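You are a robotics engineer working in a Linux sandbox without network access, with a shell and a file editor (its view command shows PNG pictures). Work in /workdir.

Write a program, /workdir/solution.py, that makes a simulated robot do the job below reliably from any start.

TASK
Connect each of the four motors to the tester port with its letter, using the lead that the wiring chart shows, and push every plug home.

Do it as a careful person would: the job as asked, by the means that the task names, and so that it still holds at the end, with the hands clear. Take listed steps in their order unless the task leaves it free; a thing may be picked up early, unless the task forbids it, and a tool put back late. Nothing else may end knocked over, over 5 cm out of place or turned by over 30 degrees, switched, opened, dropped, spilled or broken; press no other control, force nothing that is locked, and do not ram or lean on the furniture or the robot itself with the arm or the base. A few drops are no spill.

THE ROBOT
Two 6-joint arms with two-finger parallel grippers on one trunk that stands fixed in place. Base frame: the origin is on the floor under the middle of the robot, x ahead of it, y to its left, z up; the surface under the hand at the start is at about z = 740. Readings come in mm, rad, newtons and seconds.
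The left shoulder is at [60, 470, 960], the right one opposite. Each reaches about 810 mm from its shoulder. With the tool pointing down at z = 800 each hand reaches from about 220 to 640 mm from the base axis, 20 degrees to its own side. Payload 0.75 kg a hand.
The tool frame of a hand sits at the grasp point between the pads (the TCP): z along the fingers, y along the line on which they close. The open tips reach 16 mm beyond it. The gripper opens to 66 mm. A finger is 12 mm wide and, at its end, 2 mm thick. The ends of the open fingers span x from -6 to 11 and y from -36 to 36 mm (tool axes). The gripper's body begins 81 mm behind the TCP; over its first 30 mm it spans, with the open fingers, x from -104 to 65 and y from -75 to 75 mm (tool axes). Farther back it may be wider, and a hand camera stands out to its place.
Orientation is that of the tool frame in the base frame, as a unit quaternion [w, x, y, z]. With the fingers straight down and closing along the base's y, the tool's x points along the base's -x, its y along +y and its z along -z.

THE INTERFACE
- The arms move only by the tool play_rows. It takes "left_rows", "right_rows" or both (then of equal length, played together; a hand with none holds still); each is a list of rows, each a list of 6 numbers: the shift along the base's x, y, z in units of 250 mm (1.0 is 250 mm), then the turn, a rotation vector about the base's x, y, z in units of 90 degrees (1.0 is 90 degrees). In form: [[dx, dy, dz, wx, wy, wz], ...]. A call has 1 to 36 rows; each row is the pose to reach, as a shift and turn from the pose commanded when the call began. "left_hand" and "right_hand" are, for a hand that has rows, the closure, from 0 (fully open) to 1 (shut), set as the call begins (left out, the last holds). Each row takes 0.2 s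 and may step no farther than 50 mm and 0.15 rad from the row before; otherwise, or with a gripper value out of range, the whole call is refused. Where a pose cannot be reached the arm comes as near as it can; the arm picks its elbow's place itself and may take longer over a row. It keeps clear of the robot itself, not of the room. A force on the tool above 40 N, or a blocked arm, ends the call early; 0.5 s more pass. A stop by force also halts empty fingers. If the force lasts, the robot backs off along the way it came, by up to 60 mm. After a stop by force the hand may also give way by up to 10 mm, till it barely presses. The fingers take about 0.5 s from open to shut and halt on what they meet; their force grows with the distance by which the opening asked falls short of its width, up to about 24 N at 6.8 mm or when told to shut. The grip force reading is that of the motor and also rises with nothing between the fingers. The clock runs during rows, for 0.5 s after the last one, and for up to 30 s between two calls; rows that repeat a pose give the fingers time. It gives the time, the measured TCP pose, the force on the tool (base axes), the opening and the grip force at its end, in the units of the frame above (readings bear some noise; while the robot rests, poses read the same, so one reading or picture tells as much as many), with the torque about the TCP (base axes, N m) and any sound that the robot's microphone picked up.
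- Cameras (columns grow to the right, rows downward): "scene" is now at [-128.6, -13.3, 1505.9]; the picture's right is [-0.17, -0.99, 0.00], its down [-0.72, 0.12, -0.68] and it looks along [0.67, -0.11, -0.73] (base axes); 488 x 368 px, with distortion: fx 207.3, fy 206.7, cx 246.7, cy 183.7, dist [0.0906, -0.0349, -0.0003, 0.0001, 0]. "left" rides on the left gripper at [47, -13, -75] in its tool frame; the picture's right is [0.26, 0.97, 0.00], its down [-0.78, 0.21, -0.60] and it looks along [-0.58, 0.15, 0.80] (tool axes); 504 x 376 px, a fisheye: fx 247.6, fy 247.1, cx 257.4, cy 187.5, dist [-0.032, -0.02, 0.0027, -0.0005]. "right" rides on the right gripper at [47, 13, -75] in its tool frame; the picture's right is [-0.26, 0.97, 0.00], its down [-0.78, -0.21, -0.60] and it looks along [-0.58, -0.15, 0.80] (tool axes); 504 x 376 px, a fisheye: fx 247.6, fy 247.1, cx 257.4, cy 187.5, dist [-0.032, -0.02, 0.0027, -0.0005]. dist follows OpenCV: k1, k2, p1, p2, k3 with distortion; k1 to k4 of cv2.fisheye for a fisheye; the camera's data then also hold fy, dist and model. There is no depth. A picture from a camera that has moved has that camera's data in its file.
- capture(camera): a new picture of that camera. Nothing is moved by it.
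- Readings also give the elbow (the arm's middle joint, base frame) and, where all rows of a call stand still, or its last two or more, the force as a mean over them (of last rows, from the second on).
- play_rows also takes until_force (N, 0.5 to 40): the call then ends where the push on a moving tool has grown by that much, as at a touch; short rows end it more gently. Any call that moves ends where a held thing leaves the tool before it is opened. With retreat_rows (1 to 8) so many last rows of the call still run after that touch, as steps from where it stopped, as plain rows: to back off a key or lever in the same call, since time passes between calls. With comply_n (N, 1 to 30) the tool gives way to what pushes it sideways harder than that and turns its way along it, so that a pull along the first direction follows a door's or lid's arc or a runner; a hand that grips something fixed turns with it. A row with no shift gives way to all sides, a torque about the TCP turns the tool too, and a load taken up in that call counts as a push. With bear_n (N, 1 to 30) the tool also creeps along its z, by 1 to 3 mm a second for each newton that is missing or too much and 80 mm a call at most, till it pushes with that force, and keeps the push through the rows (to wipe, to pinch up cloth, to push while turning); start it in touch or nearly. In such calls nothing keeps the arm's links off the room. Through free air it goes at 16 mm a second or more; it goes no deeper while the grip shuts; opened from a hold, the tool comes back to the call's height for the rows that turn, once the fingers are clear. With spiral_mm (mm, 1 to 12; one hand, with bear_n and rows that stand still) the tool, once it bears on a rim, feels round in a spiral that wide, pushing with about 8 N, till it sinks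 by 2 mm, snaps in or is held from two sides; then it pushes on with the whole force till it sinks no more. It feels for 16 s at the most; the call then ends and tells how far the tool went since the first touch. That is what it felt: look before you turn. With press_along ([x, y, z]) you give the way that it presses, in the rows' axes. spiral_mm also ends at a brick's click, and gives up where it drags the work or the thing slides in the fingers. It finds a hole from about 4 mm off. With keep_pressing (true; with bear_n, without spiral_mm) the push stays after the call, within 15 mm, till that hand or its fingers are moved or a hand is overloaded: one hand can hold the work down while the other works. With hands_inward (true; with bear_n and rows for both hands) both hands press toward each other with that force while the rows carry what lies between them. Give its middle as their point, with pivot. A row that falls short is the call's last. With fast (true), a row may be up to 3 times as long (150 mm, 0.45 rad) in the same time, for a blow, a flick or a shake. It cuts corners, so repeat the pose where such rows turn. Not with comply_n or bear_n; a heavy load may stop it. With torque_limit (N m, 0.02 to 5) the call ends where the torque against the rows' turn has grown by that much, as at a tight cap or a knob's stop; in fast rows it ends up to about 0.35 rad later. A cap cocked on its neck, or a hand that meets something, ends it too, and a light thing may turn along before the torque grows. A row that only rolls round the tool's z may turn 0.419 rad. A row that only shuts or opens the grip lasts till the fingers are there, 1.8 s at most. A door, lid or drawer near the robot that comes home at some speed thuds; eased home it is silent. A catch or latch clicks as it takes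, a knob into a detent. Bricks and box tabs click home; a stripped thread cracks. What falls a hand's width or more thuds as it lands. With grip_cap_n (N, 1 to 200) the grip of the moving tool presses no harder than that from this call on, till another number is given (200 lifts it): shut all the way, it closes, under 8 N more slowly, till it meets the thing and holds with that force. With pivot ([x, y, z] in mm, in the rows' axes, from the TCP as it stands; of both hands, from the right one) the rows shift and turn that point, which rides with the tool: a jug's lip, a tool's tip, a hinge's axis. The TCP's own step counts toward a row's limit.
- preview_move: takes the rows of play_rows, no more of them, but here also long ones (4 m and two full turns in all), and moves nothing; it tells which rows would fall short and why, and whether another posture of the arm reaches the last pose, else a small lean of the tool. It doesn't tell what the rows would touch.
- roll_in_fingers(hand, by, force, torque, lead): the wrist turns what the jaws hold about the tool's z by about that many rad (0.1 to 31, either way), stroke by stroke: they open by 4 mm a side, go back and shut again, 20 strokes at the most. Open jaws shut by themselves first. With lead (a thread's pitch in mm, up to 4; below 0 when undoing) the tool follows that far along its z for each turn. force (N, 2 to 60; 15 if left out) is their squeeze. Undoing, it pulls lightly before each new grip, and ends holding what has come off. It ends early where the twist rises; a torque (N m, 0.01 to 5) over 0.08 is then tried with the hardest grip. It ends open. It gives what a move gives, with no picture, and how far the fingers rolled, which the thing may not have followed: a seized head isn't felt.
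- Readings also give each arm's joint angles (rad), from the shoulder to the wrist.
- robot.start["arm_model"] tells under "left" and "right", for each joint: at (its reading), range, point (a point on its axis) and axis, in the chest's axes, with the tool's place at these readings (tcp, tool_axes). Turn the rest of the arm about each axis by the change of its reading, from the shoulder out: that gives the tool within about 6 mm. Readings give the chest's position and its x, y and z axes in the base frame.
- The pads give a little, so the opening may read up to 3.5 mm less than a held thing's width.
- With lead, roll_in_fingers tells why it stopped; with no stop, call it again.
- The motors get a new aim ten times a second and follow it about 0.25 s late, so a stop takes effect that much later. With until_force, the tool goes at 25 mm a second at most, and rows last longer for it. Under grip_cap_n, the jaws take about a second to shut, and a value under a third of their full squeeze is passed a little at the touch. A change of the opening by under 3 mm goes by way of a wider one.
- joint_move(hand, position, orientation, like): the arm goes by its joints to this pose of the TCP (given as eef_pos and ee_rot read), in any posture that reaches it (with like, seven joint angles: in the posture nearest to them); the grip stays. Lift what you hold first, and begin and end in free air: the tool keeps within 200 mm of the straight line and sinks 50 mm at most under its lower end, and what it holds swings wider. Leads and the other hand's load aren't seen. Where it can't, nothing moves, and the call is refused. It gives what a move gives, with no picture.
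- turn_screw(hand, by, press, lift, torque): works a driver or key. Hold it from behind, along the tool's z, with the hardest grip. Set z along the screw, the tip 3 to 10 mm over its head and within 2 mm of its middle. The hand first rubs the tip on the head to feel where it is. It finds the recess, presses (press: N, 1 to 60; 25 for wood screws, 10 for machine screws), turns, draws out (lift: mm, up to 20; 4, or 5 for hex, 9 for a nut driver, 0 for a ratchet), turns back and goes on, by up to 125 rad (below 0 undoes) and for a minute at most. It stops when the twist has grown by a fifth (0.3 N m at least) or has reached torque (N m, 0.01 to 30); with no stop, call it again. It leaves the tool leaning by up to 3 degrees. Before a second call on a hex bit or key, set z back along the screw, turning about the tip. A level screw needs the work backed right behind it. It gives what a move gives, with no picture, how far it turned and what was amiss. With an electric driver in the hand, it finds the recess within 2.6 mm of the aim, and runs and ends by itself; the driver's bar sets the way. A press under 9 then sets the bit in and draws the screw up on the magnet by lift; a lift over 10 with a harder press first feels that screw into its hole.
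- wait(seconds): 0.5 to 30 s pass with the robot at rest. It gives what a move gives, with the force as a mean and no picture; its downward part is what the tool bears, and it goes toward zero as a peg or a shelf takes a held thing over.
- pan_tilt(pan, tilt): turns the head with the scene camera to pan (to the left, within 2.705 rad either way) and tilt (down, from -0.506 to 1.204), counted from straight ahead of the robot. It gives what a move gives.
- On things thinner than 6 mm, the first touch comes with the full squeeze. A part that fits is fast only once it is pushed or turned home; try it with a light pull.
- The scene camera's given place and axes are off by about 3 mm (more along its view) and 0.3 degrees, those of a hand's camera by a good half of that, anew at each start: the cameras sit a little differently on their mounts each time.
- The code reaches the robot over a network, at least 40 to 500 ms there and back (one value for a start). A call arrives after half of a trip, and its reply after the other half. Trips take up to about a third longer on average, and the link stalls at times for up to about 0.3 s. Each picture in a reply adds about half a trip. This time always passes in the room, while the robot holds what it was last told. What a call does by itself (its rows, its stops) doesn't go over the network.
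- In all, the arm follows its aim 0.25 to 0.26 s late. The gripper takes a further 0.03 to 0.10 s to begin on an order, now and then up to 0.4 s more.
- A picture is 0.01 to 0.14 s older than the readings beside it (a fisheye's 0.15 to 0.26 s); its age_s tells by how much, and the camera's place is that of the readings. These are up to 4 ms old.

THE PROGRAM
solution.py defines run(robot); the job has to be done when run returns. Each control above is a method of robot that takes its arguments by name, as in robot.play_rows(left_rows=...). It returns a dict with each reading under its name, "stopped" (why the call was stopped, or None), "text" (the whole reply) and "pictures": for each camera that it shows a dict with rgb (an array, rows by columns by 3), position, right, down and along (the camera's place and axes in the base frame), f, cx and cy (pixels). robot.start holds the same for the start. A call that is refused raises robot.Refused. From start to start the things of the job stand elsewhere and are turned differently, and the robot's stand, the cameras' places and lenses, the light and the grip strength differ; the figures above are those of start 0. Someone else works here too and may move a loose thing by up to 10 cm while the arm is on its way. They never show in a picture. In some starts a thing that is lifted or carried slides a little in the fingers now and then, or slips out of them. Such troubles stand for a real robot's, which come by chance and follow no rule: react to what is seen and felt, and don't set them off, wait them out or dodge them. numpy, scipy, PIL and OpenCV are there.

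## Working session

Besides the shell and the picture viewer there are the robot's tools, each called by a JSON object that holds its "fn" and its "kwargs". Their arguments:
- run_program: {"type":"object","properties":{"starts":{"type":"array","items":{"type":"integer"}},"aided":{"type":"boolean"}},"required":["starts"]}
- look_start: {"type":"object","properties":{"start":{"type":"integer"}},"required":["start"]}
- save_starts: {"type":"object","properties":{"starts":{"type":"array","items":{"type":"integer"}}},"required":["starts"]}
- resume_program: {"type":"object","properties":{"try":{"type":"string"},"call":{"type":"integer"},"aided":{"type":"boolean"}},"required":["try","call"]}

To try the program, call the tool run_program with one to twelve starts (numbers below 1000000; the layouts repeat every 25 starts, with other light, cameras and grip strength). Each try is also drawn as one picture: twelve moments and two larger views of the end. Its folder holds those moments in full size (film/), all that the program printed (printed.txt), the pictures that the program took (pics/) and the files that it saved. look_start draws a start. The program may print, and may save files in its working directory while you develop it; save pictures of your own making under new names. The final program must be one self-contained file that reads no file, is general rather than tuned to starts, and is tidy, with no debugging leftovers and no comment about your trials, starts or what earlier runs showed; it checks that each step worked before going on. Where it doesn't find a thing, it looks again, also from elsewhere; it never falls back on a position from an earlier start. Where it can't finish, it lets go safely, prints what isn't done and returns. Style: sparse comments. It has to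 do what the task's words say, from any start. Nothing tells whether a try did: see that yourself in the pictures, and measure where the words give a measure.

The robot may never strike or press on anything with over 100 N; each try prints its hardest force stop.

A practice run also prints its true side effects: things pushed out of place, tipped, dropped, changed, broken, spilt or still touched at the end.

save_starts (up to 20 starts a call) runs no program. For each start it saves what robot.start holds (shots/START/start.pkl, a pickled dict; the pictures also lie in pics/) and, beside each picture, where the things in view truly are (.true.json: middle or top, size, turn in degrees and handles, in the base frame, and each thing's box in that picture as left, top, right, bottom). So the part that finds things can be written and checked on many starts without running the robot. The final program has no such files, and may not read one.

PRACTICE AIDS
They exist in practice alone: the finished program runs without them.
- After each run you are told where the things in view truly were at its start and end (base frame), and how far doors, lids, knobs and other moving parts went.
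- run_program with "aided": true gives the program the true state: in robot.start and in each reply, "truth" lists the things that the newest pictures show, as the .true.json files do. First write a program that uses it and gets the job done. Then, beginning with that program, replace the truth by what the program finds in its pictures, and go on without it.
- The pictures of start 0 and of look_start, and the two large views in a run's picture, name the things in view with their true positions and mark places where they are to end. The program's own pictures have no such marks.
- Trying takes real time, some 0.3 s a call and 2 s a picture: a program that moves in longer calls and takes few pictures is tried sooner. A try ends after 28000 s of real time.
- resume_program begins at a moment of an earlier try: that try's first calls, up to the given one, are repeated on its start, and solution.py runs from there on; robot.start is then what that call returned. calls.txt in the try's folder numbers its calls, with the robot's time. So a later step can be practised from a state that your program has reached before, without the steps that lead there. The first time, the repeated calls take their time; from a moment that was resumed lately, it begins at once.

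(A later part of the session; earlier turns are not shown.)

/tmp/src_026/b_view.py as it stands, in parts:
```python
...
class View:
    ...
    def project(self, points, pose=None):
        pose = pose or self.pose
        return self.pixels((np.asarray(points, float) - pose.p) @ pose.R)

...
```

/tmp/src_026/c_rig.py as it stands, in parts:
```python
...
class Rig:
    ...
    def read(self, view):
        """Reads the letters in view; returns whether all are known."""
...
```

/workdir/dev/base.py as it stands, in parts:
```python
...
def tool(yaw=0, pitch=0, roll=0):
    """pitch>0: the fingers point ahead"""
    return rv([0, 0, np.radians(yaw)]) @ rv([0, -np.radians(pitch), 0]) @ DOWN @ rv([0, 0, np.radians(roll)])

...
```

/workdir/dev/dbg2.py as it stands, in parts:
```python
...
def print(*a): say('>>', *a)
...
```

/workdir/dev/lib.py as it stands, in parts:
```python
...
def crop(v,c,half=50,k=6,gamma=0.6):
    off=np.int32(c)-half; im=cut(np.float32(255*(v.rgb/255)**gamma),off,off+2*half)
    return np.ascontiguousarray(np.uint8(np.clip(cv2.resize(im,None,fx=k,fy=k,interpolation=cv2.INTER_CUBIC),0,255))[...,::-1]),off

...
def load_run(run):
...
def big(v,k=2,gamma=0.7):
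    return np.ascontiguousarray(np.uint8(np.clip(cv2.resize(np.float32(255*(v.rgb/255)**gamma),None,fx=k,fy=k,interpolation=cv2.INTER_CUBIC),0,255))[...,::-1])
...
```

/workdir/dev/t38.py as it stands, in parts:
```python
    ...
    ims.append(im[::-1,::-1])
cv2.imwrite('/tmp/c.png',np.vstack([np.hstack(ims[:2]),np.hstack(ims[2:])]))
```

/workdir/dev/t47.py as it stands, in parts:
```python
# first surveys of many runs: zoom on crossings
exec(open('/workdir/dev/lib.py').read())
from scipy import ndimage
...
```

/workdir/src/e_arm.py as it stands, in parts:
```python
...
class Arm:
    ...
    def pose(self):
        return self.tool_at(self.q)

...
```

```bash
cd /workdir; cat src/f_room.py src/g_plan.py
```

```text
HOUSING = np.vstack([lattice((-27, -75, -111), (27, 75, -81), 15), lattice((35, -30, -100), (70, 30, -68), 15),
                     lattice((-104, -30, -150), (-45, 30, -108), 20), lattice((-45, -45, -240), (45, 45, -111), 30)])
FINGER_SKIN = np.array([(x, y, z) for z in [*range(16, -30, -4), *range(-30, -82, -10)]
                        for x0, x1, *ys in [[np.interp(-z, -FINGER[:, 0], column) for column in FINGER.T[1:]]]
                        for x in np.linspace(x0, x1, 4) for y in ys])
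DECK = np.array([(-300, -700, 0), (174, 700, 838)])


def hold(tilt, twist=0, lean=0):
    """The tool in the axes of a lying plug that it grips by the sides, its fingers tilted toward the nose."""
    R = rot(Z * twist * DEG) @ rot(X * lean * DEG) @ rot(-Y * tilt * DEG) @ DOWN
    height = 4.5 * abs(R[2, 0]) + 6 * abs(R[2, 1]) - 4
    return Pose([R[0, 2] - 4.5, 0, height] - R @ [2.5, 0, 16], R)


def stretch(points):
    """Where to pinch a piece of cable that these points outline, or None if they form no thin line."""
    if len(points) < 7:
        return None
    spread, axes = np.linalg.eigh(np.cov(points[:, :2].T))
    if spread[0] > 6 or spread[1] < 45:
        return None
    return lying(points.mean(0), np.arctan2(axes[1, 1], axes[0, 1])) @ Pose((4.5, 0, -2.5))


def locate_cable(view, colour, expected):
    grid = expected(lattice((-20, -14, -1), (11, 14, -1), 1))
    found = stretch(grid[view.sample(view.share(colour), view.project(grid)) > 0.5])
    if found and found.R[:, 0] @ expected.R[:, 0] < 0:
        return found @ Pose(-9 * X, rot(np.pi * Z))
    return found


def locate_plug(view, colour, expected):
    found = find_plugs(view, colour, expected.p[:2] - 30, expected.p[:2] + 30)
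    if not found or found[0][0] < 0.7:
        return None
    pose, length = fit_plug(view, colour, found[0][1], (5, 5, 1.5, 1, 1, 8))
    pose = pose if length > 30 else found[0][1]
    return lying(pose.p, heading(pose)).shifted(Z * np.clip(pose.p[2] - TABLE - 6, -0.5, 3))


def stand_out(view, colour, home):
    """How far a plug stands out of its socket; infinite if it is not seen there."""
    pose, length = fit_plug(view, colour, home, (4, 0.5, 0.5, 2, 2, 2))
    zone = view.silhouette([pose(BODY)]) & view.clear
    if length < 30 or zone.sum() < 40 or view.share(colour)[zone].mean() < 0.4:
        return np.inf
    return -home.inv()(pose.p)[0]


def crowding(view, colour, pose):
    """The area, in square mm, of other leads that seem to lie where the fingers will take a plug."""
    zone = view.silhouette([pose(corners((-14, -13, -5), (7, 13, 6)))]) & view.clear
    others = sum(view.share(other)[zone] for other in LEADS if other != colour)
    return (others > 0.4).sum() * (norm(pose.p - view.pose.p) / view.f[0]) ** 2


def gap(points, pose, low, high):
    """How far the nearest of the points is from a box."""
    local = pose.inv()(points)
    return np.linalg.norm(np.maximum(np.maximum(low - local, local - high), 0), axis=1).min()


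class Room:
    """What the hands have to keep clear of."""

    def __init__(self, rig):
        self.rig, self.seated = rig, {}
        boxes = [((-38, -100, 0), (36, 100, PORT_Z)), ((62, -400, 0), (300, 400, 300))]
        for y in MOTOR_Y:
            boxes += [((LABEL_X, y - 25, 0), (23, y + 25, 68)), ((SOCKET_X, y - 11, 30), (0, y + 11, 46)),
                      ((-24, y - 24, 68), (24, y + 24, 94))]
        self.fixed = [(rig.pose, *np.array(box)) for box in boxes] + [(Pose((0, 0, 0)), *DECK)]

    def unplugged(self, colour):
        return 2 - list(self.seated.values()).count(colour)

    def seated_plugs(self):
        return [self.rig.mouth(site) @ SEATED for site in self.seated]

    def clearance(self, tool, opening, load=None):
        """The room left round a hand, and round the plug that it carries by this hold."""
        skin = FINGER_SKIN + Y * opening / 2
        slim = tool(np.vstack([skin, skin * [1, -1, 1]] + ([load.inv()(np.vstack([NOSE, BODY]))] if load else [])))
        bulky = tool(HOUSING)
        boxes = self.fixed + [(plug, BODY_LOW - [6, 0, 0], BODY_HIGH + [6, 0, 0]) for plug in self.seated_plugs()]
        return min(bulky[:, 2].min() - TABLE - 4, *(min(gap(slim, *box), gap(bulky, *box) - 4) for box in boxes))


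Plug = namedtuple('Plug', 'colour pose score')


class Bench:
    """The loose plugs and the cables on the mat."""
    LOW, HIGH, PITCH = np.array([170.0, -480]), np.array([540.0, 480]), 3.0

    def __init__(self, room, views):
        self.room, self.views, self.found, self.cables = room, views, {}, {}
        xs, ys = (np.arange(a, b, self.PITCH) for a, b in zip(self.LOW, self.HIGH))
        grid = np.dstack([*np.meshgrid(xs, ys), np.full((len(ys), len(xs)), TABLE + 3)])
        for view in views:
            view.hide([plug(BODY) for plug in room.seated_plugs()])
        uvs = [view.project(grid) for view in views]
        unseen = [~view.sees(grid) for view in views]
        for colour in LEADS:
            maps = [view.sample(view.share(colour), uv) > 0.3 for view, uv in zip(views, uvs)]
            near = [cv2.dilate(np.uint8(m), np.ones((5, 5))) > 0 for m in maps]
            self.cables[colour] = grid[np.any([m & ~u for m, u in zip(maps, unseen)], 0)
                                       & np.all([n | u for n, u in zip(near, unseen)], 0)]
        self.foreign = {colour: cKDTree(np.vstack([self.cables[other] for other in LEADS if other != colour]))
                        for colour in LEADS}

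    def plugs(self, colour):
        if colour not in self.found:
            found = sorted((Plug(colour, pose, score) for view in self.views
                            for score, pose in find_plugs(view, colour, self.LOW, self.HIGH) if score > 0.6),
                           key=lambda plug: -plug.score)
            distinct = [a for n, a in enumerate(found) if all(norm(a.pose.p - b.pose.p) > 24 for b in found[:n])]
            self.found[colour] = distinct[:self.room.unplugged(colour)]
        return self.found[colour]

    def lane(self, colour):
        """How far ahead of the robot a lead lies."""
        points = self.cables[colour]
        points = points[np.abs(points[:, 1] - self.room.rig.pose.p[1]) < 260]
        return np.median(points[:, 0]) if len(points) else 0

    def clutter(self, colour, pose, radius):
        """The area, in square mm, of other leads within a radius of a plug's middle."""
        return self.foreign[colour].query_ball_point(pose(-4.5 * X), radius, return_length=True) * self.PITCH ** 2

    def contacts(self, colour):
        """Places on the mat where a lead meets another one that is not yet connected."""
        points, places = self.cables[colour], []
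        others = [self.cables[other] for other in LEADS if other != colour and self.room.unplugged(other)]
        meeting = cKDTree(np.vstack(others + [0 * X])).query(points)[0] < 10
        points = points[meeting & (np.abs(points[:, 1] - self.room.rig.pose.p[1]) < 320)]
        while len(points):
            near = np.linalg.norm(points - points[0], axis=1) < 90
            places.append((points[near].min(0) + points[near].max(0)) / 2)
            points = points[~near]
        return places

    def stretches(self, colour):
        """Places where a lead's cable lies straight and by itself."""
        points, found = self.cables[colour], []
        for point in points[::3]:
            pose = stretch(points[np.linalg.norm(points - point, axis=1) < 18])
            if pose and all(norm(pose.p - other.p) > 12 for other in found) and not self.clutter(colour, pose, 17):
                found.append(pose)
        return found


OPEN, AJAR, SHUT = 66, 26, 0
PLUG_WIDTH, ROLLED_WIDTH, CABLE_WIDTH = (14.0, 17.4), (9.0, 21.5), (0.5, 6.5)
TILTS = {'motor': (35, 28, 41, 20, 14), 'port': (36, 41)}
TRAIL, LIFT = 340, 45
Grasp = namedtuple('Grasp', 'arm tilt twist lean')
Step = namedtuple('Step', 'colour place grasp site spot by_cable', defaults=(None, None, False))


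def hover(tool):
    return (tool @ Pose(-20 * Z)).shifted(25 * Z)


def standoff(mouth, grip):
    return mouth @ TOUCHING @ Pose(-18 * X) @ grip @ Pose(-30 * Z)


def bearing(direction):
    return np.arctan2(direction[1], direction[0])


def heading(pose):
    return bearing(pose.R[:, 0])


def wrapped(angle):
    return (angle + np.pi) % (2 * np.pi) - np.pi


def tail(plug):
    """The point from which a plug's cable is free to bend."""
    return plug(-40 * X)


def trailed(plug, *path):
    """Where a loose plug gets to while the lead's other plug is carried through these poses."""
    place, angle = plug.p[:2], heading(plug)
    for a, b in zip(path, path[1:]):
        for hand in np.linspace(tail(a), tail(b), 5)[1:, :2]:
            pull = max(norm(place - hand) - TRAIL, 0)
            angle += wrapped(bearing(place - hand) - angle) * (1 - np.exp(-pull / 60))
            place = place - pull * unit(place - hand)
    return lying(place, angle)


def leeway(arm, *poses):
    """The least joint margin at these neighbouring poses of the tool."""
    q = np.array([arm.joints_for(pose) for pose in poses])
    return -1 if np.ptp(q, axis=0).max() > 1.5 else min(map(arm.chain.margin, q))


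def winding(arm, goal, origin):
    """How far round the fingers a cable that comes from this origin lies once the hand has swept to the goal."""
    path = [arm.q] + arm.sweep(goal, 30 * Z)
    return abs(np.unwrap([bearing(arm.tool_at(q).inv()(origin)) for q in path])[-1])


class Planner:
    """Chooses which plug to take next, with which hand, and where to."""

    def __init__(self, arms, room, wiring):
        self.arms, self.room, self.rig, self.wiring = arms, room, room.rig, wiring
        self.history, self.setbacks = [], []

    def sites(self, colour):
        return [self.rig.site(kind, self.wiring[colour]) for kind in ('motor', 'port')]

    def anchor(self, colour):
        """The plug by which a lead is already tied to the rig, or None."""
        return next((self.rig.mouth(site) @ SEATED for site in self.sites(colour) if site in self.room.seated), None)

    def can_insert(self, arm, site, grip, least=0.06):
        mouth = self.rig.mouth(site)
        return (leeway(arm, standoff(mouth, grip), mouth @ SEATED @ grip) > least
                and self.room.clearance(mouth @ SEATED @ grip, PLUG_WIDTH[1]) > 0.5)

    def can_take(self, grasp, pose, least=0.07, room=7):
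        tool = pose @ hold(*grasp[1:])
        return (leeway(grasp.arm, hover(tool), tool, tool.shifted(LIFT * Z)) > least
                and all(self.room.clearance(t, AJAR) > room for t in (tool, tool.shifted(14 * Z), hover(tool))))

    def inserters(self, site):
        options = [(arm, tilt) for tilt in TILTS[site.kind] for arm in self.arms]
        return [(arm, tilt) for arm, tilt in options if self.can_insert(arm, site, hold(tilt))]

    def tries(self, colour, pose, like=lambda step: True):
        return sum(step.colour == colour and norm(step.place.p - pose.p) < 25 and like(step) for step in self.setbacks)

    def queue(self, bench):
        """The unfinished leads: one that is begun comes first, then those nearest the rig."""
        def merit(colour):
            begun = self.anchor(colour) is not None or any(step.colour == colour for step in self.history)
            return bench.lane(colour) + 500 * begun - 70 * sum(step.colour == colour for step in self.setbacks)
        return sorted(filter(self.room.unplugged, LEADS), key=merit, reverse=True)

    def steps(self, bench):
        """The steps that could be taken next, the most promising first."""
        for colour in self.queue(bench):
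            for options in Prospects(self, bench, colour).rounds():
                yield from (step for _, step in sorted(options, key=lambda option: option[0]))


class Prospects:
    """What can be done with one lead as it lies; costs count roughly in extra moves."""

    def __init__(self, planner, bench, colour):
        self.planner, self.bench, self.colour = planner, bench, colour
        self.rig, self.room = planner.rig, planner.room
        self.anchor, self.plugs = planner.anchor(colour), bench.plugs(colour)
        self.sites = [site for site in planner.sites(colour) if site not in self.room.seated]
        self.inserters = {site: planner.inserters(site) for site in self.sites}
        self.takers = {site: [(arm, hold(tilt)) for arm, tilt in self.inserters[site] if tilt in (20, 36, 41)]
                       for site in self.sites}

    def rounds(self):
        """Lists of costs and steps; the dearer kinds are only worked out if no cheap step will do."""
        options = []
        for kind, limit in ((self.insertions, 1.5), (self.relocations, 4.5)):
            options += [option for plug in self.plugs for option in self.weigh(plug, kind)]
            yield [option for option in options if option[0] < limit]
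            options = [option for option in options if option[0] >= limit]
        yield options + [(5 + cost + self.planner.tries(self.colour, step.place), step) for cost, step in self.tows()]

    def weigh(self, plug, kind):
        place, tries = plug.pose, self.planner.tries
        other, site = None, self.sites[0]
        if not self.anchor:
            other = next((p.pose for p in self.plugs if p is not plug), place @ Pose(-385 * X, rot(np.pi * Z)))
            site = self.sites[int((other.p[1] - place.p[1]) * MOTOR_Y[site.index] > 0)]
        doubt = 10 * max(0.8 - plug.score, 0) + 0.6 * tries(self.colour, place)
        doubt += min(self.bench.clutter(self.colour, place, 16) / 150, 0.6)
        for cost, step in kind(place, site, other):
            alike = tries(self.colour, place, lambda failed: bool(failed.site) == bool(step.site))
            same = tries(self.colour, place, lambda failed: failed.grasp == step.grasp)
            yield cost + doubt + 0.6 * alike + 0.6 * same, step

    def trouble(self, plug, site):
        """What it would cost to get a plug that lies like this to its socket."""
        reach = max((min(leeway(arm, plug @ Pose(0 * X, rot(Z * turn)) @ grip) for turn in (-0.2, 0.2))
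                     for arm, grip in self.takers[site]), default=-1)
        depth = self.rig.pose.inv()(plug.p)[0]
        return (np.interp(reach, (-0.35, 0.05, 0.3), (1.5, 0.9, 0)) + min(self.bench.clutter(self.colour, plug, 24) / 200, 1)
                + np.interp(depth, (-340, -305, -115, -85, -60, -35), (2, 0, 0, 0.4, 1.2, 2.5)))

    def insertions(self, place, site, other):
        grasps = []
        for lean, twist, (arm, tilt) in product((0, 9, -9), (0, 8, -8), self.inserters[site]):
            if self.planner.can_take(grasp := Grasp(arm, tilt, twist, lean), place):
                tool = place @ hold(*grasp[1:])
                grasps.append((abs(lean) / 40 + abs(twist) / 100 + TILTS[site.kind].index(tilt) / 50
                               + 2 * max(0.2 - leeway(arm, tool, hover(tool)), 0), grasp))
        for cost, grasp in sorted(grasps, key=lambda option: option[0])[:5]:
            extra, via = 0, None
            if other and site.kind == 'port':
                extra = 2.5 + self.trouble(other, self.sites[0])
            elif other:
                extra, via = self.draw(grasp, place, other)
            yield cost + extra, Step(self.colour, place, grasp, site, via)

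    def draw(self, grasp, place, other):
        """A detour on the way to the motor that draws the lead's other plug to where it can be taken."""
        motor, port = self.sites
        goal, grip = self.rig.mouth(motor) @ SEATED, hold(grasp.tilt)
        options = [(self.trouble(trailed(other, place, goal), port), None)]
        for length, turn in product(range(30, 300, 20), np.arange(-40, 41, 10) * DEG):
            point = place.p + rot(Z * turn) @ unit(place.p - other.p) * length
            via = lying(point, bearing(point - other.p)).shifted(LIFT * Z)
            if abs(point[1] - self.rig.pose.p[1]) < 360 and 220 < point[0] < self.rig.pose.p[0] - 60:
                cost = self.trouble(trailed(other, place, via, goal), port) + 0.05 + length / 600 + 0.3 * abs(turn)
                options.append((cost, via))
        for cost, via in sorted(options, key=lambda option: option[0]):
            if not via or (leeway(grasp.arm, place @ grip, via @ grip) > 0.05
                           and self.room.clearance(via @ grip, AJAR, grip) > 10):
                return 0.6 * cost, via

    def places(self):
        return self.rig.pose(lattice((-305, -330, 0), (-95, 330, 0), 30))

    def spots(self, place, site, other):
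        """Where a plug would stay put and be easy to take, with the cost, best first."""
        spots = []
        for point in self.places():
            if other:
                end = trailed(other, place, lying(point, bearing(point - other.p)))
                angle, span = bearing(point - end.p), norm((point - end.p)[:2])
                cost = max(min(norm(place.p - other.p), 360) - span, 0) / 100
            else:
                away = (point - tail(self.anchor))[:2]
                angle, span = bearing(away), norm(away) + 50 * abs(self.anchor.R[2, 0])
                angle += 0.5 * wrapped(angle - np.pi) * abs(self.anchor.R[0, 0])
                cost = max(250 - span, 0) / 100 + (span > TRAIL - 45)
            if cost >= 1 or norm(point - place.p) < 30:
                continue
            cost += norm(point - place.p) / 500
            cost += 0.5 * sum(step.colour == self.colour and not step.site and norm(step.spot.p - point) < 45
                              for step in self.planner.history)
            if other:
                far = self.sites[site == self.sites[0]]
                cost += (0.3 if far.kind == 'port' else 1.3) * self.trouble(end, far)
            weight = 0.3 if other and site.kind == 'port' else 1.3
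            for turn in np.array([0, 25, -25, 50, -50]) * DEG:
                spot = lying(point, angle + turn)
                spots.append((cost + 0.8 * turn ** 2 + weight * self.trouble(spot, site), spot))
        return sorted(spots, key=lambda spot: spot[0])

    def moves(self, place, spots, leans):
        """Grasps that can shift something from its place to one of the spots: cost, grasp and spot."""
        can_take, options = self.planner.can_take, []
        for lean, twist, tilt, arm in product(leans, (0, 180), (0, 15, -15, 30, -30), self.planner.arms):
            grasp, grip = Grasp(arm, tilt, twist, lean), hold(tilt, twist, lean)
            if options and abs(lean) > abs(options[0][1].lean):
                break
            if can_take(grasp, place):
                roll = arm.joints_for(place @ grip)[5]
                fitting = ((cost, spot) for cost, spot in spots[:250] if abs(arm.joints_for(spot @ grip)[5] - roll) < 2.8
                           and can_take(grasp, spot, 0.1))
                for cost, spot in islice(fitting, 1):
                    cost += abs(tilt) / 150 + twist / 900 + abs(lean) / 40 + 3 * max(0.2 - leeway(arm, place @ grip), 0)
                    options.append((cost, grasp, spot))
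        return options

    def relocations(self, place, site, other):
        for cost, grasp, spot in self.moves(place, self.spots(place, site, other), (0, 9, -9, 16, -16, 24, -24)):
            yield 1 + cost, Step(self.colour, place, grasp, spot=spot)

    def tows(self):
        """Ways to draw a plug that cannot be taken, or is not seen, into the open by its cable."""
        stretches = self.bench.stretches(self.colour)
        ends = [plug.pose.p for plug in self.plugs]
        if stretches and len(ends) < len(self.sites) and (ends or self.anchor):
            known = ends[0] if ends else self.anchor.p
            ends.append(max((s.p for s in stretches), key=lambda p: norm(p - known)))
        for end in ends:
            site = min(self.sites, key=lambda site: norm(self.rig.mouth(site).p - end))
            for place in sorted(stretches, key=lambda s: abs(norm(s.p - end) - 50) + 60 * self.planner.tries(self.colour, s))[:4]:
                length, spots = norm(place.p - end), []
                for goal in self.places():
                    tied = self.anchor and norm(goal - tail(self.anchor)) > max(TRAIL - 90 - length, norm(place.p - tail(self.anchor)))
                    if norm(end - goal) > length + 50 and not tied:
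                        angle = bearing(end - goal)
                        turn = wrapped(2 * (angle - heading(place))) / 2
                        spots.append((self.trouble(lying(goal + unit(end - goal) * length, angle), site)
                                      + norm(goal - place.p) / 200, lying(goal, heading(place) + turn)))
                for cost, grasp, spot in self.moves(place, sorted(spots, key=lambda spot: spot[0]), (0, 12, -12)):
                    yield cost - self.trouble(lying(end, heading(place)), site), Step(self.colour, place, grasp, None, spot, True)
```

```bash
cd /workdir; cat src/c_rig.py; cat dev/dbg2.py dev/mk.sh dev/lib.py dev/x8.py dev/ed.py
```

```text
# The test rig, measured from the middle of the row of ports at bench level.
PORT_Y, PORT_Z = (57.0, 19.0, -19.0, -57.0), 35.0
MOTOR_Y, SOCKET_X, SOCKET_Z = (210.2, 128.0, -128.0, -210.2), -27.3, 37.9
LABEL_X, FLAG_Z = -21.4, 90.0
LETTERS = 'XYZE'
Site = namedtuple('Site', 'kind index')
SITES = [Site(kind, i) for kind in ('motor', 'port') for i in range(4)]
GLYPHS = {
    'X': [(25, -50), (0, -10), (-25, -50), (-47, -50), (-13, 3), (-44, 50), (-22, 50), (0, 15),
          (22, 50), (44, 50), (14, 3), (47, -50)],
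    'Y': [(10, -9), (10, -50), (-10, -50), (-10, -9), (-46, 50), (-24, 50), (0, 8), (24, 50), (46, 50)],
    'Z': [(40, -50), (-40, -50), (-40, -35), (14, 34), (-35, 34), (-35, 50), (37, 50), (37, 35),
          (-17, -34), (40, -34)],
    'E': [(-39, -50), (-39, 50), (40, 50), (40, 34), (-18, 34), (-18, 9), (36, 9), (36, -8),
          (-18, -8), (-18, -34), (43, -34), (43, -50)]}
TEXELS = 8


def rectangle(width, height):
    return np.array([(-width, -height), (width, -height), (width, height), (-width, height)]) / 2


def pattern(ground, *outlines):
    """A texture, 40 mm square, whose shade flips inside each of the nested outlines."""
    side = 40 * TEXELS + 1
    image = np.full((4 * side, 4 * side), 255 * ground, np.uint8)
    for i, outline in enumerate(outlines):
        cv2.fillPoly(image, [np.int32((outline + 20) * TEXELS * 4 + 2)], 255 * ((ground + i + 1) % 2))
    return cv2.resize(image, (side, side), interpolation=cv2.INTER_AREA).astype(np.float32) / 255


def glyph(letter, width, height):
    return np.array(GLYPHS[letter]) * [width / 100, height / 100]


def distinctness(scores):
    second, best = np.sort(scores)[-2:]
    return min(best - second, best - 0.6)


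def assign(scores):
    """One letter for each row of scores, or none if the reading is in doubt."""
    rows, columns = linear_sum_assignment(scores, maximize=True)
    sure = sum(np.argmax(scores[i]) == j and distinctness(scores[i]) > 0.1 for i, j in zip(rows, columns))
    return [LETTERS[j] for j in columns] if sure == len(rows) else []


class Mark:
    """A flat light-and-dark pattern on the rig."""

    def __init__(self, kind, index, pose, size, texture):
        self.kind, self.index, self.pose, self.size, self.texture = kind, index, pose, size, texture

    def expect(self, view):
        """Where and how the mark should appear: box corners, picture and mask."""
        eye = self.pose.inv() @ view.pose
        if eye.p[2] < 0.2 * norm(eye.p) or -eye.p @ eye.R[:, 2] < 0.5 * norm(eye.p):
            return None
        uv = view.project(self.pose(np.c_[rectangle(*self.size), np.zeros(4)]))
        low = np.maximum(uv.min(0).astype(int) - 3, 0)
        high = np.minimum(uv.max(0).astype(int) + 5, view.size)
        if min(high - low) < 10:
            return None
        box = np.s_[low[1]:high[1], low[0]:high[0]]
        d = view.rays[box] @ eye.R.T
        slope = (d[..., :2] / np.maximum(-d[..., 2:], 1e-3)).astype(np.float32)
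        place = (eye.p[:2] + slope * eye.p[2]).astype(np.float32)
        fine = (cv2.resize(place, None, fx=4, fy=4) + 20) * TEXELS
        image = cv2.remap(self.texture, fine, None, cv2.INTER_LINEAR, borderMode=cv2.BORDER_REPLICATE)
        image = cv2.GaussianBlur(cv2.resize(image, place.shape[1::-1], interpolation=cv2.INTER_AREA), (0, 0), 1)
        mask = (np.abs(place) < np.array(self.size) / 2).all(2)
        if self.kind == 'foot label':
            mask &= place[..., 1] - 6 * slope[..., 1] < 12
        whole = mask.sum()
        mask &= view.clear[box] & ~view.leads()[box]
        if mask.sum() < max(40, min(0.5 * whole, 600)) or image[mask].std() < 0.15:
            return None
        return low, high, image, mask

    def scores(self, view, reach):
        expected = self.expect(view)
        if expected is None:
            return None
        low, high, image, mask = expected
        return correlate(cut(view.grey, low - reach, high + reach), image, mask)

    def spot(self, view, reach, least):
        """The mark's middle in the picture and its uncertainty, or None."""
        scores = self.scores(view, reach)
        best = None if scores is None else summit(scores, least)
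        return best and (view.project(self.pose.p) + best[0], 0.15 + 4 * (1 - best[1]))


class Rig:
    LEVEL = np.array([-Y, X, Z]).T
    UPRIGHT = np.array([-Y, Z, -X]).T

    def __init__(self, pose):
        self.pose = pose
        self.letters, self.evidence = {}, {site: np.zeros(4) for site in SITES}
        hole = rectangle(13.8, 6.8)
        port, socket = pattern(0, rectangle(23, 17), hole), pattern(1, hole)
        self.marks = []
        for i in range(4):
            self.add('port', i, (0, PORT_Y[i], PORT_Z), self.LEVEL, (30, 24), port)
            self.add('socket', i, (SOCKET_X, MOTOR_Y[i], SOCKET_Z), self.UPRIGHT, (20.5, 14.5), socket)
        self.mat = pose([(x, y, 0) for x in range(-300, -45, 8) for y in range(-330, 290, 8)])

    def add(self, kind, index, place, axes, size, texture):
        self.marks.append(Mark(kind, index, self.pose @ Pose(place, axes), size, texture))

    def lettering(self, site, letter):
        """The marks that this letter would make at a port or a motor."""
        kind, i = site
        if kind == 'port':
            specs = [('port letter', (-25.4, PORT_Y[i], PORT_Z), self.LEVEL, (28, 24), 0, (19.6, 20))]
        else:
            specs = [('head label', (LABEL_X, MOTOR_Y[i], 57), self.UPRIGHT, (18.5, 17), 1, (13.5, 14.2)),
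                     ('foot label', (LABEL_X, MOTOR_Y[i], 16), self.UPRIGHT, (23, 18), 1, (14.5, 15.2))]
        return [Mark(name, i, self.pose @ Pose(place, axes), size, pattern(ground, glyph(letter, *type_size)))
                for name, place, axes, size, ground, type_size in specs]

    def read(self, view):
        """Reads the letters in view; returns whether all are known."""
        for site in SITES:
            for marks in zip(*(self.lettering(site, letter) for letter in LETTERS)):
                maps = [mark.scores(view, 2) for mark in marks]
                if all(m is not None for m in maps):
                    self.evidence[site] = max(self.evidence[site], np.max(maps, (1, 2)), key=distinctness)
        for sites in (SITES[:4], SITES[4:]):
            if sites[0] not in self.letters:
                for site, letter in zip(sites, assign([self.evidence[site] for site in sites])):
                    self.name(site, letter)
        return len(self.letters) == len(SITES)

    def name(self, site, letter):
        self.letters[site] = letter
        self.marks += self.lettering(site, letter)

    def site(self, kind, letter):
        return next(site for site in SITES if site.kind == kind and self.letters[site] == letter)

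    def mouth(self, site):
        """A socket's mouth, with the axes of a plug in it: along, across, and its top."""
        kind, i = site
        if kind == 'port':
            return self.pose @ Pose((0, PORT_Y[i], PORT_Z), np.array([-Z, -Y, -X]).T)
        return self.pose @ Pose((SOCKET_X, MOTOR_Y[i], SOCKET_Z))

    def search(self, view, reach, rolls):
        """Matches all marks together, for a camera whose pose is only roughly known."""
        start, best = view.pose, (0, [])
        for roll in rolls:
            view.pose = start @ Pose((0, 0, 0), rot(Z * roll * DEG))
            maps = [(m, np.maximum(s, 0) ** 3) for m in self.marks if (s := m.scores(view, reach)) is not None]
            if not maps:
                continue
            total = cv2.GaussianBlur(sum(cv2.dilate(s, np.ones((5, 5))) for _, s in maps), (0, 0), 1)
            if total.max() > best[0]:
                low = np.array(cv2.minMaxLoc(total)[3]) - 4
                peaks = [(m, cv2.minMaxLoc(cut(s, low, low + 9))) for m, s in maps]
                best = total.max(), [(m, view.project(m.pose.p) + low + peak[3] - reach, 1.5)
                                     for m, peak in peaks if peak[1] > 0.65 ** 3]
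        view.pose = start
        return best[1]

    def sightings(self, view, reach, least):
        return [(m, *seen) for m in self.marks if (seen := m.spot(view, reach, least))]


def find_rig(view):
    """The rig's pose from the orange flags on its motors, or None."""
    pitch = 3.0
    xs, ys = np.arange(380, 700, pitch), np.arange(-520, 520, pitch)
    grid = np.dstack([*np.meshgrid(xs, ys), np.full((len(ys), len(xs)), TABLE + FLAG_Z)])
    orange = cv2.GaussianBlur(view.sample(view.share('orange'), view.project(grid)), (0, 0), 6 / pitch)
    peaks = (orange == cv2.dilate(orange, np.ones((11, 11)))) & (orange > 0.12)
    flags, best = grid[peaks][np.argsort(-orange[peaks])[:10], :2], (np.inf, None)
    for four in combinations(sorted(flags, key=lambda flag: -flag[1]), 4):
        middle = np.mean(four, 0)
        along = unit(np.array(MOTOR_Y) @ (four - middle))
        miss = np.abs(four - middle - np.outer(MOTOR_Y, along)).max()
        if miss < min(12, best[0]):
            best = miss, Pose((*middle, TABLE), rot(Z * np.arctan2(-along[0], along[1])))
    return best[1]


def read_chart(view, rig):
    """For each coloured bar of the chart in view, how well each letter fits the motor's box at its left end."""
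    board = rig.pose @ Pose((172, 0, 133), rot(Y * 30 * DEG) @ Rig.UPRIGHT)
    across, up = np.meshgrid(np.arange(-380, 200), np.arange(200, -200, -1))
    uv = view.project(board(np.dstack([across, up, 0 * up])))
    clear = view.sample(view.clear, uv) > 0.99
    bars = {}
    for colour in LEADS:
        mask = np.uint8((view.sample(view.share(colour), uv) > 0.5) & clear)
        count, labels, stats, _ = cv2.connectedComponentsWithStats(cv2.morphologyEx(mask, cv2.MORPH_OPEN, np.ones((5, 9))))
        long = [i for i in range(1, count) if stats[i, 2] > 36 and 6 < stats[i, 4] / stats[i, 2] < 22]
        if long:
            rows, columns = np.nonzero(labels == min(long, key=lambda i: stats[i, 0]))
            slope = np.polyfit(columns, rows, 1)
            left = np.percentile(columns, 1)
            bars[colour] = np.array([left, np.polyval(slope, left)]), slope[0]
    if len(bars) < 3:
        return {}
    ends = np.array(sorted((end for end, _ in bars.values()), key=lambda end: end[1]))
    row = min(np.diff(ends, axis=0), key=norm) / 63
    along = unit([1, np.median([slope for _, slope in bars.values()])]) * norm(row)
    grey, scores = view.sample(view.grey, uv), {}
    letters = [cv2.GaussianBlur(pattern(0, glyph(letter, 16.5, 18.5)), (0, 0), 1.3 * TEXELS)
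               [::-TEXELS, ::TEXELS][6:-6, 8:-8] for letter in LETTERS]
    for colour, (end, _) in bars.items():
        warp = np.c_[along, row, end - 39 * along - 28 * row]
        box = cv2.warpAffine(grey, warp, (41, 41), flags=cv2.WARP_INVERSE_MAP | cv2.INTER_LINEAR)
        scores[colour] = np.array([correlate(box, letter, letter > -1).max() for letter in letters])
    return scores




# ---- development tracing ----
import pickle, time, traceback, sys, types
np.set_printoptions(suppress=True, linewidth=190, precision=1)
LOG = []
class Spy:
    def __init__(s, robot):
        s._r = robot; s.start = robot.start; s.Refused = robot.Refused; s.truth = robot.start.get('truth'); s.n = 0; s.t = 0
        LOG.append(('start', {}, robot.start))
    def __getattr__(s, name):
        def call(**kw):
            try: r = getattr(s._r, name)(**kw); s.n += 1
            except s.Refused as e: say('  ! REFUSED', name, str(e)[:100]); raise
            if r.get('truth') is not None: s.truth = r['truth']
            s.t = r.get('time_s', s.t)
            LOG.append((name, kw, r))
            known = ('time_s', 'left_', 'right_', 'chest', 'head pan', 'left joints', 'right joints', 'taken', 'stops so')
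            ex = [l[:200] for l in r.get('text', '').split('\n') if l and not l.startswith(known)]
            if ex and not (name == 'preview_move' and 'short' not in ex[0]): say('  !', name, ex)
            return r
        return call
SPY = None
TRACE = open('trace.txt', 'w')
_print = print
def say(*a): _print(f'[{SPY.n} {SPY.t:.0f}s]', *a, file=TRACE, flush=True)
def print(*a): say('>>', *a)
def hd(p): return np.r_[p.p, heading(p) / DEG].round().astype(int).tolist()
def tp(colour): return [(*map(int, t['centre']), int((t['yaw'] + 270) % 360 - 180), t['tilt']) for t in SPY.truth or [] if t['name'] == colour + ' motor plug']
def df(a, b):
    d = (b.inv() @ a).minus(Pose((0, 0, 0))); return np.r_[d[:3], d[3:] / DEG]
VIEWS = []
def wrap(owner, name, after=None, before=None):
    f = owner[name] if isinstance(owner, dict) else getattr(owner, name)
    def g(*a, **k):
        pre = before(*a, **k) if before else None
        r = f(*a, **k)
        if after: after(r, pre, *a, **k)
        return r
    owner.__setitem__(name, g) if isinstance(owner, dict) else setattr(owner, name, g)
G = globals()
def _fix(r, pre, arm, view, rig, **k):
    d = arm.pose.minus(pre); say('  fix', arm.side, len(r), np.r_[d[:3], d[3:] / DEG])
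    VIEWS.append((len(LOG) - 1, arm.side, view.pose.p, view.pose.R, arm.pose.p, arm.pose.R, arm.opening, view.white))
wrap(Arm, 'fix', _fix, lambda arm, *a, **k: arm.pose)
wrap(Arm, 'find_tips', lambda r, pre, arm, v: say('  tips', r, arm.error[9:12]))
def _ap(r, pre, arm, g, run_up, w, *a):
    q = arm.joints_for(g); u = unit(run_up); out = []
    for name, kw, rep in LOG[pre + 2::2]:
        a = Arm.__new__(Arm); a.heard_pop = False; a.side, a.chain, a.error = arm.side, arm.chain, arm.error; a.note(rep); m = a.pose.p - g.p
        out.append(round(norm(m - u * (m @ u)), 1))
    say('  approach', out, arm.pose.p - g.p, 'F', arm.force)
wrap(Arm, 'approach', _ap, lambda *a: SPY.n)
wrap(Arm, 'stay', lambda r, pre, arm, **k: say('  stay', {a: b for a, b in k.items() if a != 'press_along'}, 'opening', arm.opening, 'moved', arm.pose.p - pre.p), lambda arm, **k: arm.pose)
wrap(G, 'find_rig', lambda r, pre, v: say('rig', r and hd(r)))
wrap(G, 'fit_plug', lambda r, pre, v, c, prior, sp, *a, **k: sp[1] > 0.6 and say('  fit', r[1], df(r[0], prior), 'at', r[0].p, tp(c)))
wrap(G, 'crowding', lambda r, pre, v, c, p: norm(p.p - v.pose.p) < 190 and say('  crowding', int(r)))
wrap(G, 'stand_out', lambda r, pre, v, c, h: say('  out', c, h.p.round(), round(r, 1), tp(c)))
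def _bench(r, pre, b, c):
    if not pre: say('  bench', c, [(round(float(p.score), 2), hd(p.pose)) for p in r], tp(c))
wrap(Bench, 'plugs', _bench, lambda b, c: c in b.found)
def _att(job, step):
    keep(job)
    say('STEP', step.colour, 'CABLE' * step.by_cable, hd(step.place), step.grasp.arm.side, step.grasp[1:], step.site and job.name(step.site), step.spot and hd(step.spot))
wrap(Job, 'attempt', None, _att)
_m = sys.modules['solmod'] = types.ModuleType('solmod')
for _k, _c in list(G.items()):
    if isinstance(_c, type) and _c.__module__ == __name__: _c.__module__ = 'solmod'; setattr(_m, _k, _c)
SAVED = {}
def keep(job):
    SAVED[SPY.n] = pickle.dumps(dict(arms=[{k: v for k, v in a.__dict__.items() if k != 'robot'} for a in job.arms], rig=job.rig.pose, letters=job.rig.letters,
                                     seated=job.room.seated, wiring=job.planner.wiring))
_run = run
def run(robot):
    global SPY
    SPY = Spy(robot); t0 = time.process_time()
    try:
        _run(SPY)
    except Exception:
        say(traceback.format_exc()); _print('CRASH')
    finally:
        say('END cpu', round(time.process_time() - t0))
        pickle.dump(LOG, open('log.pkl', 'wb')); pickle.dump(SAVED, open('state.pkl', 'wb')); pickle.dump(VIEWS, open('views.pkl', 'wb'))
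#!/bin/bash
# usage: mk.sh [d] [exp file]   (d = with tracing)
cd /workdir; cat src/[a-z]_*.py > solution.py
if [ "$1" = d ]; then cat dev/dbg2.py $2 >> solution.py; fi
python3 -m py_compile solution.py && wc -l solution.py
import glob,pickle,json,time,sys
for _f in sorted(glob.glob('/workdir/src/[a-z]_*.py')): exec(compile(open(_f).read(),_f,'exec'))
np.set_printoptions(suppress=True,linewidth=170,precision=2)
def start(s): return pickle.load(open(f'/workdir/shots/{s}/start.pkl','rb'))
def truth(s):
    T={}
    for c in ['scene','left','right']:
        for t in json.load(open(f'/workdir/shots/{s}/pics/000_{c}.true.json'))['things']: T[(t['name'],tuple(t['centre']))]=t
    return list(T.values())
def rig_dy(s):
    for t in truth(s):
        if t['name']=='fan bridge': return t['centre'][1]+470
    return {2:50,5:0,15:0,12:-50,1:100}.get(s)
def std_rig(dy):
    r=Rig(Pose((541.7,-11+dy,740)))
    for i in range(4): r.name(Site('port',i),'XYZE'[i]); r.name(Site('motor',i),'YXEZ'[i])
    return r
def draw_plug(im,view,pose,k=1,col=(255,0,255),off=(0,0)):
    for B in (corners(BODY_LOW,BODY_HIGH),NOSE,BOOT):
        uv=((view.project(pose(B))-off+.5)*k-.5)
        cv2.polylines(im,[cv2.convexHull(np.int32(uv*8))],True,col,1,cv2.LINE_AA,3)
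def crop(v,c,half=50,k=6,gamma=0.6):
    off=np.int32(c)-half; im=cut(np.float32(255*(v.rgb/255)**gamma),off,off+2*half)
    return np.ascontiguousarray(np.uint8(np.clip(cv2.resize(im,None,fx=k,fy=k,interpolation=cv2.INTER_CUBIC),0,255))[...,::-1]),off

import types
def load_run(run):
    m=sys.modules['solmod']=types.ModuleType('solmod')
    for k,c in list(globals().items()):
        if isinstance(c,type): setattr(m,k,c)
    d=f'/workdir/runs/{run}/'
    LOG=pickle.load(open(d+'log.pkl','rb')); V=pickle.load(open(d+'views.pkl','rb')); S={k:pickle.loads(v) for k,v in pickle.load(open(d+'state.pkl','rb')).items()}
    s0=S[min(S)]; rig=Rig(s0['rig'])
    for site,l in s0['letters'].items(): rig.name(site,l)
    views={}
    for n,side,cp,cR,tp,tR,op,white in V:
        v=View(LOG[n][2]['pictures'][side]); v.pose=Pose(cp,cR); v.white=white; v.tool=Pose(tp,tR); v.opening=op; v.side=side; v.n=n
        v.hide([v.tool(p) for p in fingers(op)]); views[n]=v
    return LOG,views,S,rig
def big(v,k=2,gamma=0.7):
    return np.ascontiguousarray(np.uint8(np.clip(cv2.resize(np.float32(255*(v.rgb/255)**gamma),None,fx=k,fy=k,interpolation=cv2.INTER_CUBIC),0,255))[...,::-1])
def outl(im,mask,k,col):
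    cs,_=cv2.findContours(cv2.resize(np.uint8(mask),None,fx=k,fy=k,interpolation=cv2.INTER_NEAREST),cv2.RETR_LIST,cv2.CHAIN_APPROX_NONE); cv2.drawContours(im,cs,-1,col,1)
def _run(robot):
    job = Job(robot); job.locate_rig()
    for arm in job.arms: job.calibrate(arm)
    job.planner = Planner(job.arms, job.room, dict(zip(LEADS, 'XEYZ'))); keep(job)
    bench = job.survey(0); done = []
    for colour in LEADS:
        for p in bench.contacts(colour):
            if all(norm(p - d) > 25 for d in done):
                done.append(p); v = job.close_up(p); say('CLOSE', colour, *p.round(), bool(v), VIEWS[-1][0])
def sub(f,a,b,n=1):
    f='/workdir/src/'+f+'.py'; s=open(f).read(); assert s.count(a)>=1,(f,a); open(f,'w').write(s.replace(a,b) if n==0 else s.replace(a,b,n))
def between(f,a,b,new):
    f='/workdir/src/'+f+'.py'; s=open(f).read(); i=s.index(a); j=s.index(b,i) if b else len(s); open(f,'w').write(s[:i]+new+s[j:])
```

```bash
cd /workdir; grep -H CLOSE runs/040_*/trace.txt | sed 's/runs.040_//; s/.trace.txt//' ; grep -l Traceback runs/040_*/trace.txt; tail -3 runs/040_start19/trace.txt runs/040_start3/trace.txt
```

```text
start1:[26 52s] CLOSE yellow 473.0 -86.0 743.0 True 25
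start1:[30 59s] CLOSE yellow 413.0 84.0 743.0 True 29
start1:[34 65s] CLOSE green 480.0 236.0 743.0 True 33
start11:[26 52s] CLOSE red 282.0 111.0 743.0 True 25
start11:[30 59s] CLOSE yellow 444.0 62.0 743.0 True 29
start11:[34 66s] CLOSE yellow 446.0 112.0 743.0 True 33
start13:[26 53s] CLOSE red 296.0 -182.0 743.0 True 25
start13:[30 60s] CLOSE yellow 400.0 -100.0 743.0 True 29
start14:[26 48s] CLOSE red 467.0 -158.0 743.0 True 25
start14:[30 55s] CLOSE red 467.0 -100.0 743.0 True 29
start15:[26 54s] CLOSE red 452.0 -26.0 743.0 True 25
start15:[30 61s] CLOSE yellow 437.0 -98.0 743.0 True 29
start15:[34 69s] CLOSE green 419.0 -140.0 743.0 True 33
start17:[26 54s] CLOSE red 296.0 -70.0 743.0 True 25
start17:[30 61s] CLOSE yellow 444.0 -123.0 743.0 True 29
start18:[26 48s] CLOSE red 419.0 -122.0 743.0 True 25
start18:[30 56s] CLOSE red 390.0 10.0 743.0 True 29
start19:[22 42s] CLOSE yellow 460.0 -9.0 743.0 False 22
start3:[26 54s] CLOSE red 449.0 46.0 743.0 True 25
start4:[26 51s] CLOSE red 358.0 10.0 743.0 True 25
start4:[30 58s] CLOSE red 360.0 150.0 743.0 True 29
start4:[34 64s] CLOSE yellow 398.0 -24.0 743.0 True 33
start4:[38 71s] CLOSE green 395.0 4.0 743.0 True 37
start4:[42 78s] CLOSE green 377.0 94.0 743.0 True 41
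start8:[26 50s] CLOSE yellow 479.0 -112.0 743.0 True 25
start8:[30 56s] CLOSE yellow 466.0 -48.0 743.0 True 29
start9:[26 52s] CLOSE red 458.0 -114.0 743.0 True 25
start9:[30 58s] CLOSE yellow 478.0 -202.0 743.0 True 29tail: option used in invalid context -- 3
```

```bash
cd /workdir; tail -n 8 runs/040_start19/trace.txt | cut -c1-260; cat > dev/t50.py <<'E'
exec(open('/workdir/dev/lib.py').read())
import re
tiles=[]
for f in sorted(glob.glob('/workdir/runs/040_*/trace.txt')):
    run=f.split('/')[-2]
    L=[l.split('CLOSE ')[1].split() for l in open(f) if 'CLOSE' in l]
    if not any(l[4]=='True' for l in L): continue
    LOG,views,S,rig=load_run(run)
    for c,x,y,z,ok,n in L:
        if ok!='True': continue
        v=views[int(n)]; p=np.array([float(x),float(y),743.])
        im,off=crop(v,v.project(p),half=45,k=3,gamma=0.7)
        cv2.putText(im,f'{run[9:]} {c} {n}',(3,14),0,0.5,(255,255,255),1); tiles.append(im)
while len(tiles)%7: tiles.append(0*tiles[0])
cv2.imwrite('/tmp/c.png',np.vstack([np.hstack(tiles[i:i+7]) for i in range(0,len(tiles),7)]))
E
python3 dev/t50.py
```

```text
[17 34s]   fix right 13 [-3.1  4.   1.4  0.9  0.3 -0.1]
[17 34s]   fix right 13 [-0.1  0.2  0.  -0.  -0.  -0.1]
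[19 37s]   fix right 14 [ 1.8 -5.2 -4.4 -0.5 -0.3  0.2]
[19 37s]   fix right 14 [ 0.  -0.1 -0.   0.  -0.   0. ]
[21 42s]   fix left 9 [-1.6 -1.1 -0.4 -0.2  0.3 -0.1]
[22 42s]   fix right 9 [-0.6 -0.9 -0.5 -0.1  0.2 -0.1]
[22 42s] CLOSE yellow 460.0 -9.0 743.0 False 22
[22 42s] END cpu 3
```

View /tmp/c.png

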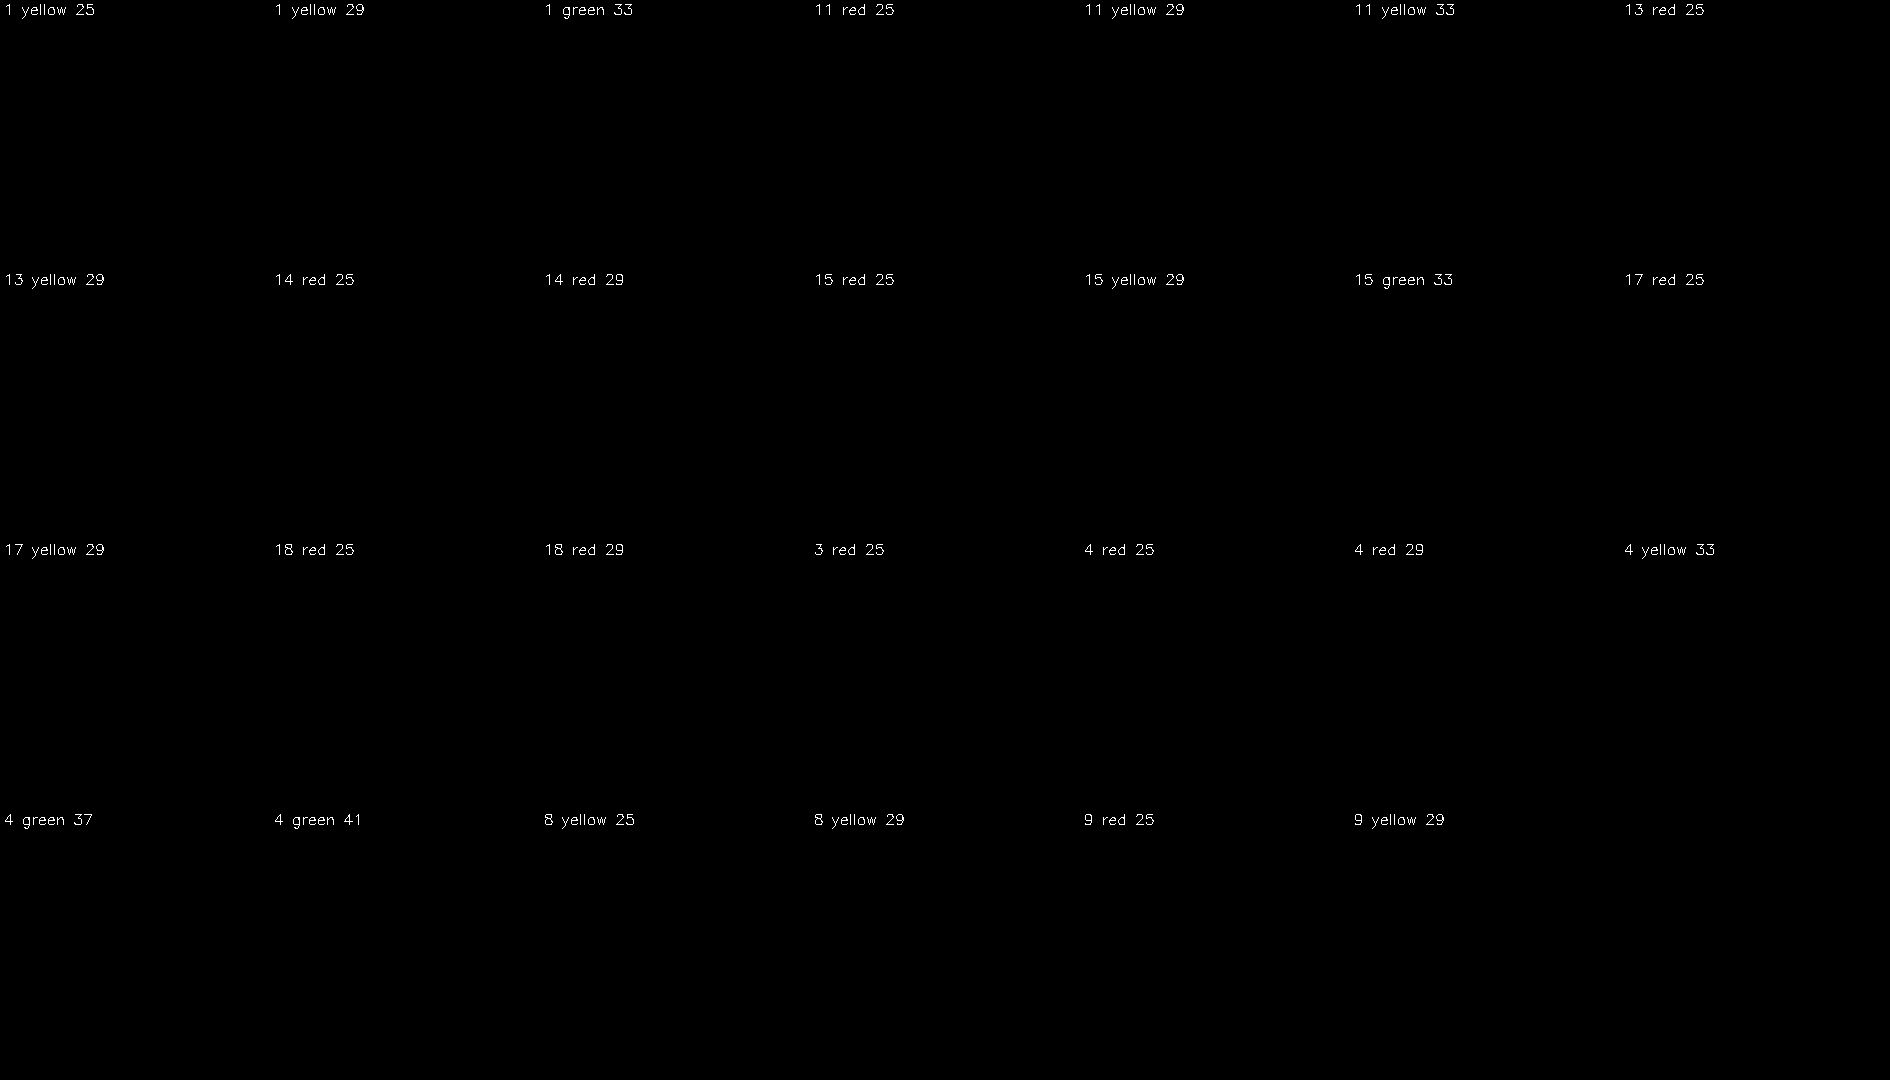

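```bash
cd /workdir; cat > dev/t51.py <<'E'
exec(open('/workdir/dev/lib.py').read())
LOG,views,S,rig=load_run('040_start1')
for n in (25,29):
    v=views[n]; print(v.pose.p, v.pose.R[:,2], v.project(np.array([473,-86,743.])), v.tool.p)
cv2.imwrite('/tmp/c.png',np.hstack([big(views[n],1) for n in (25,29,33)]))
E
python3 dev/t51.py
```

```text
[472.9  -86.27 907.97] [-0.3   0.82 -0.48] [225.72 -58.01] [447.1  -15.87 859.54]
[414.46  85.41 908.48] [ 0.15 -0.86 -0.49] [293.58 134.11] [424.33   9.87 858.15]
```

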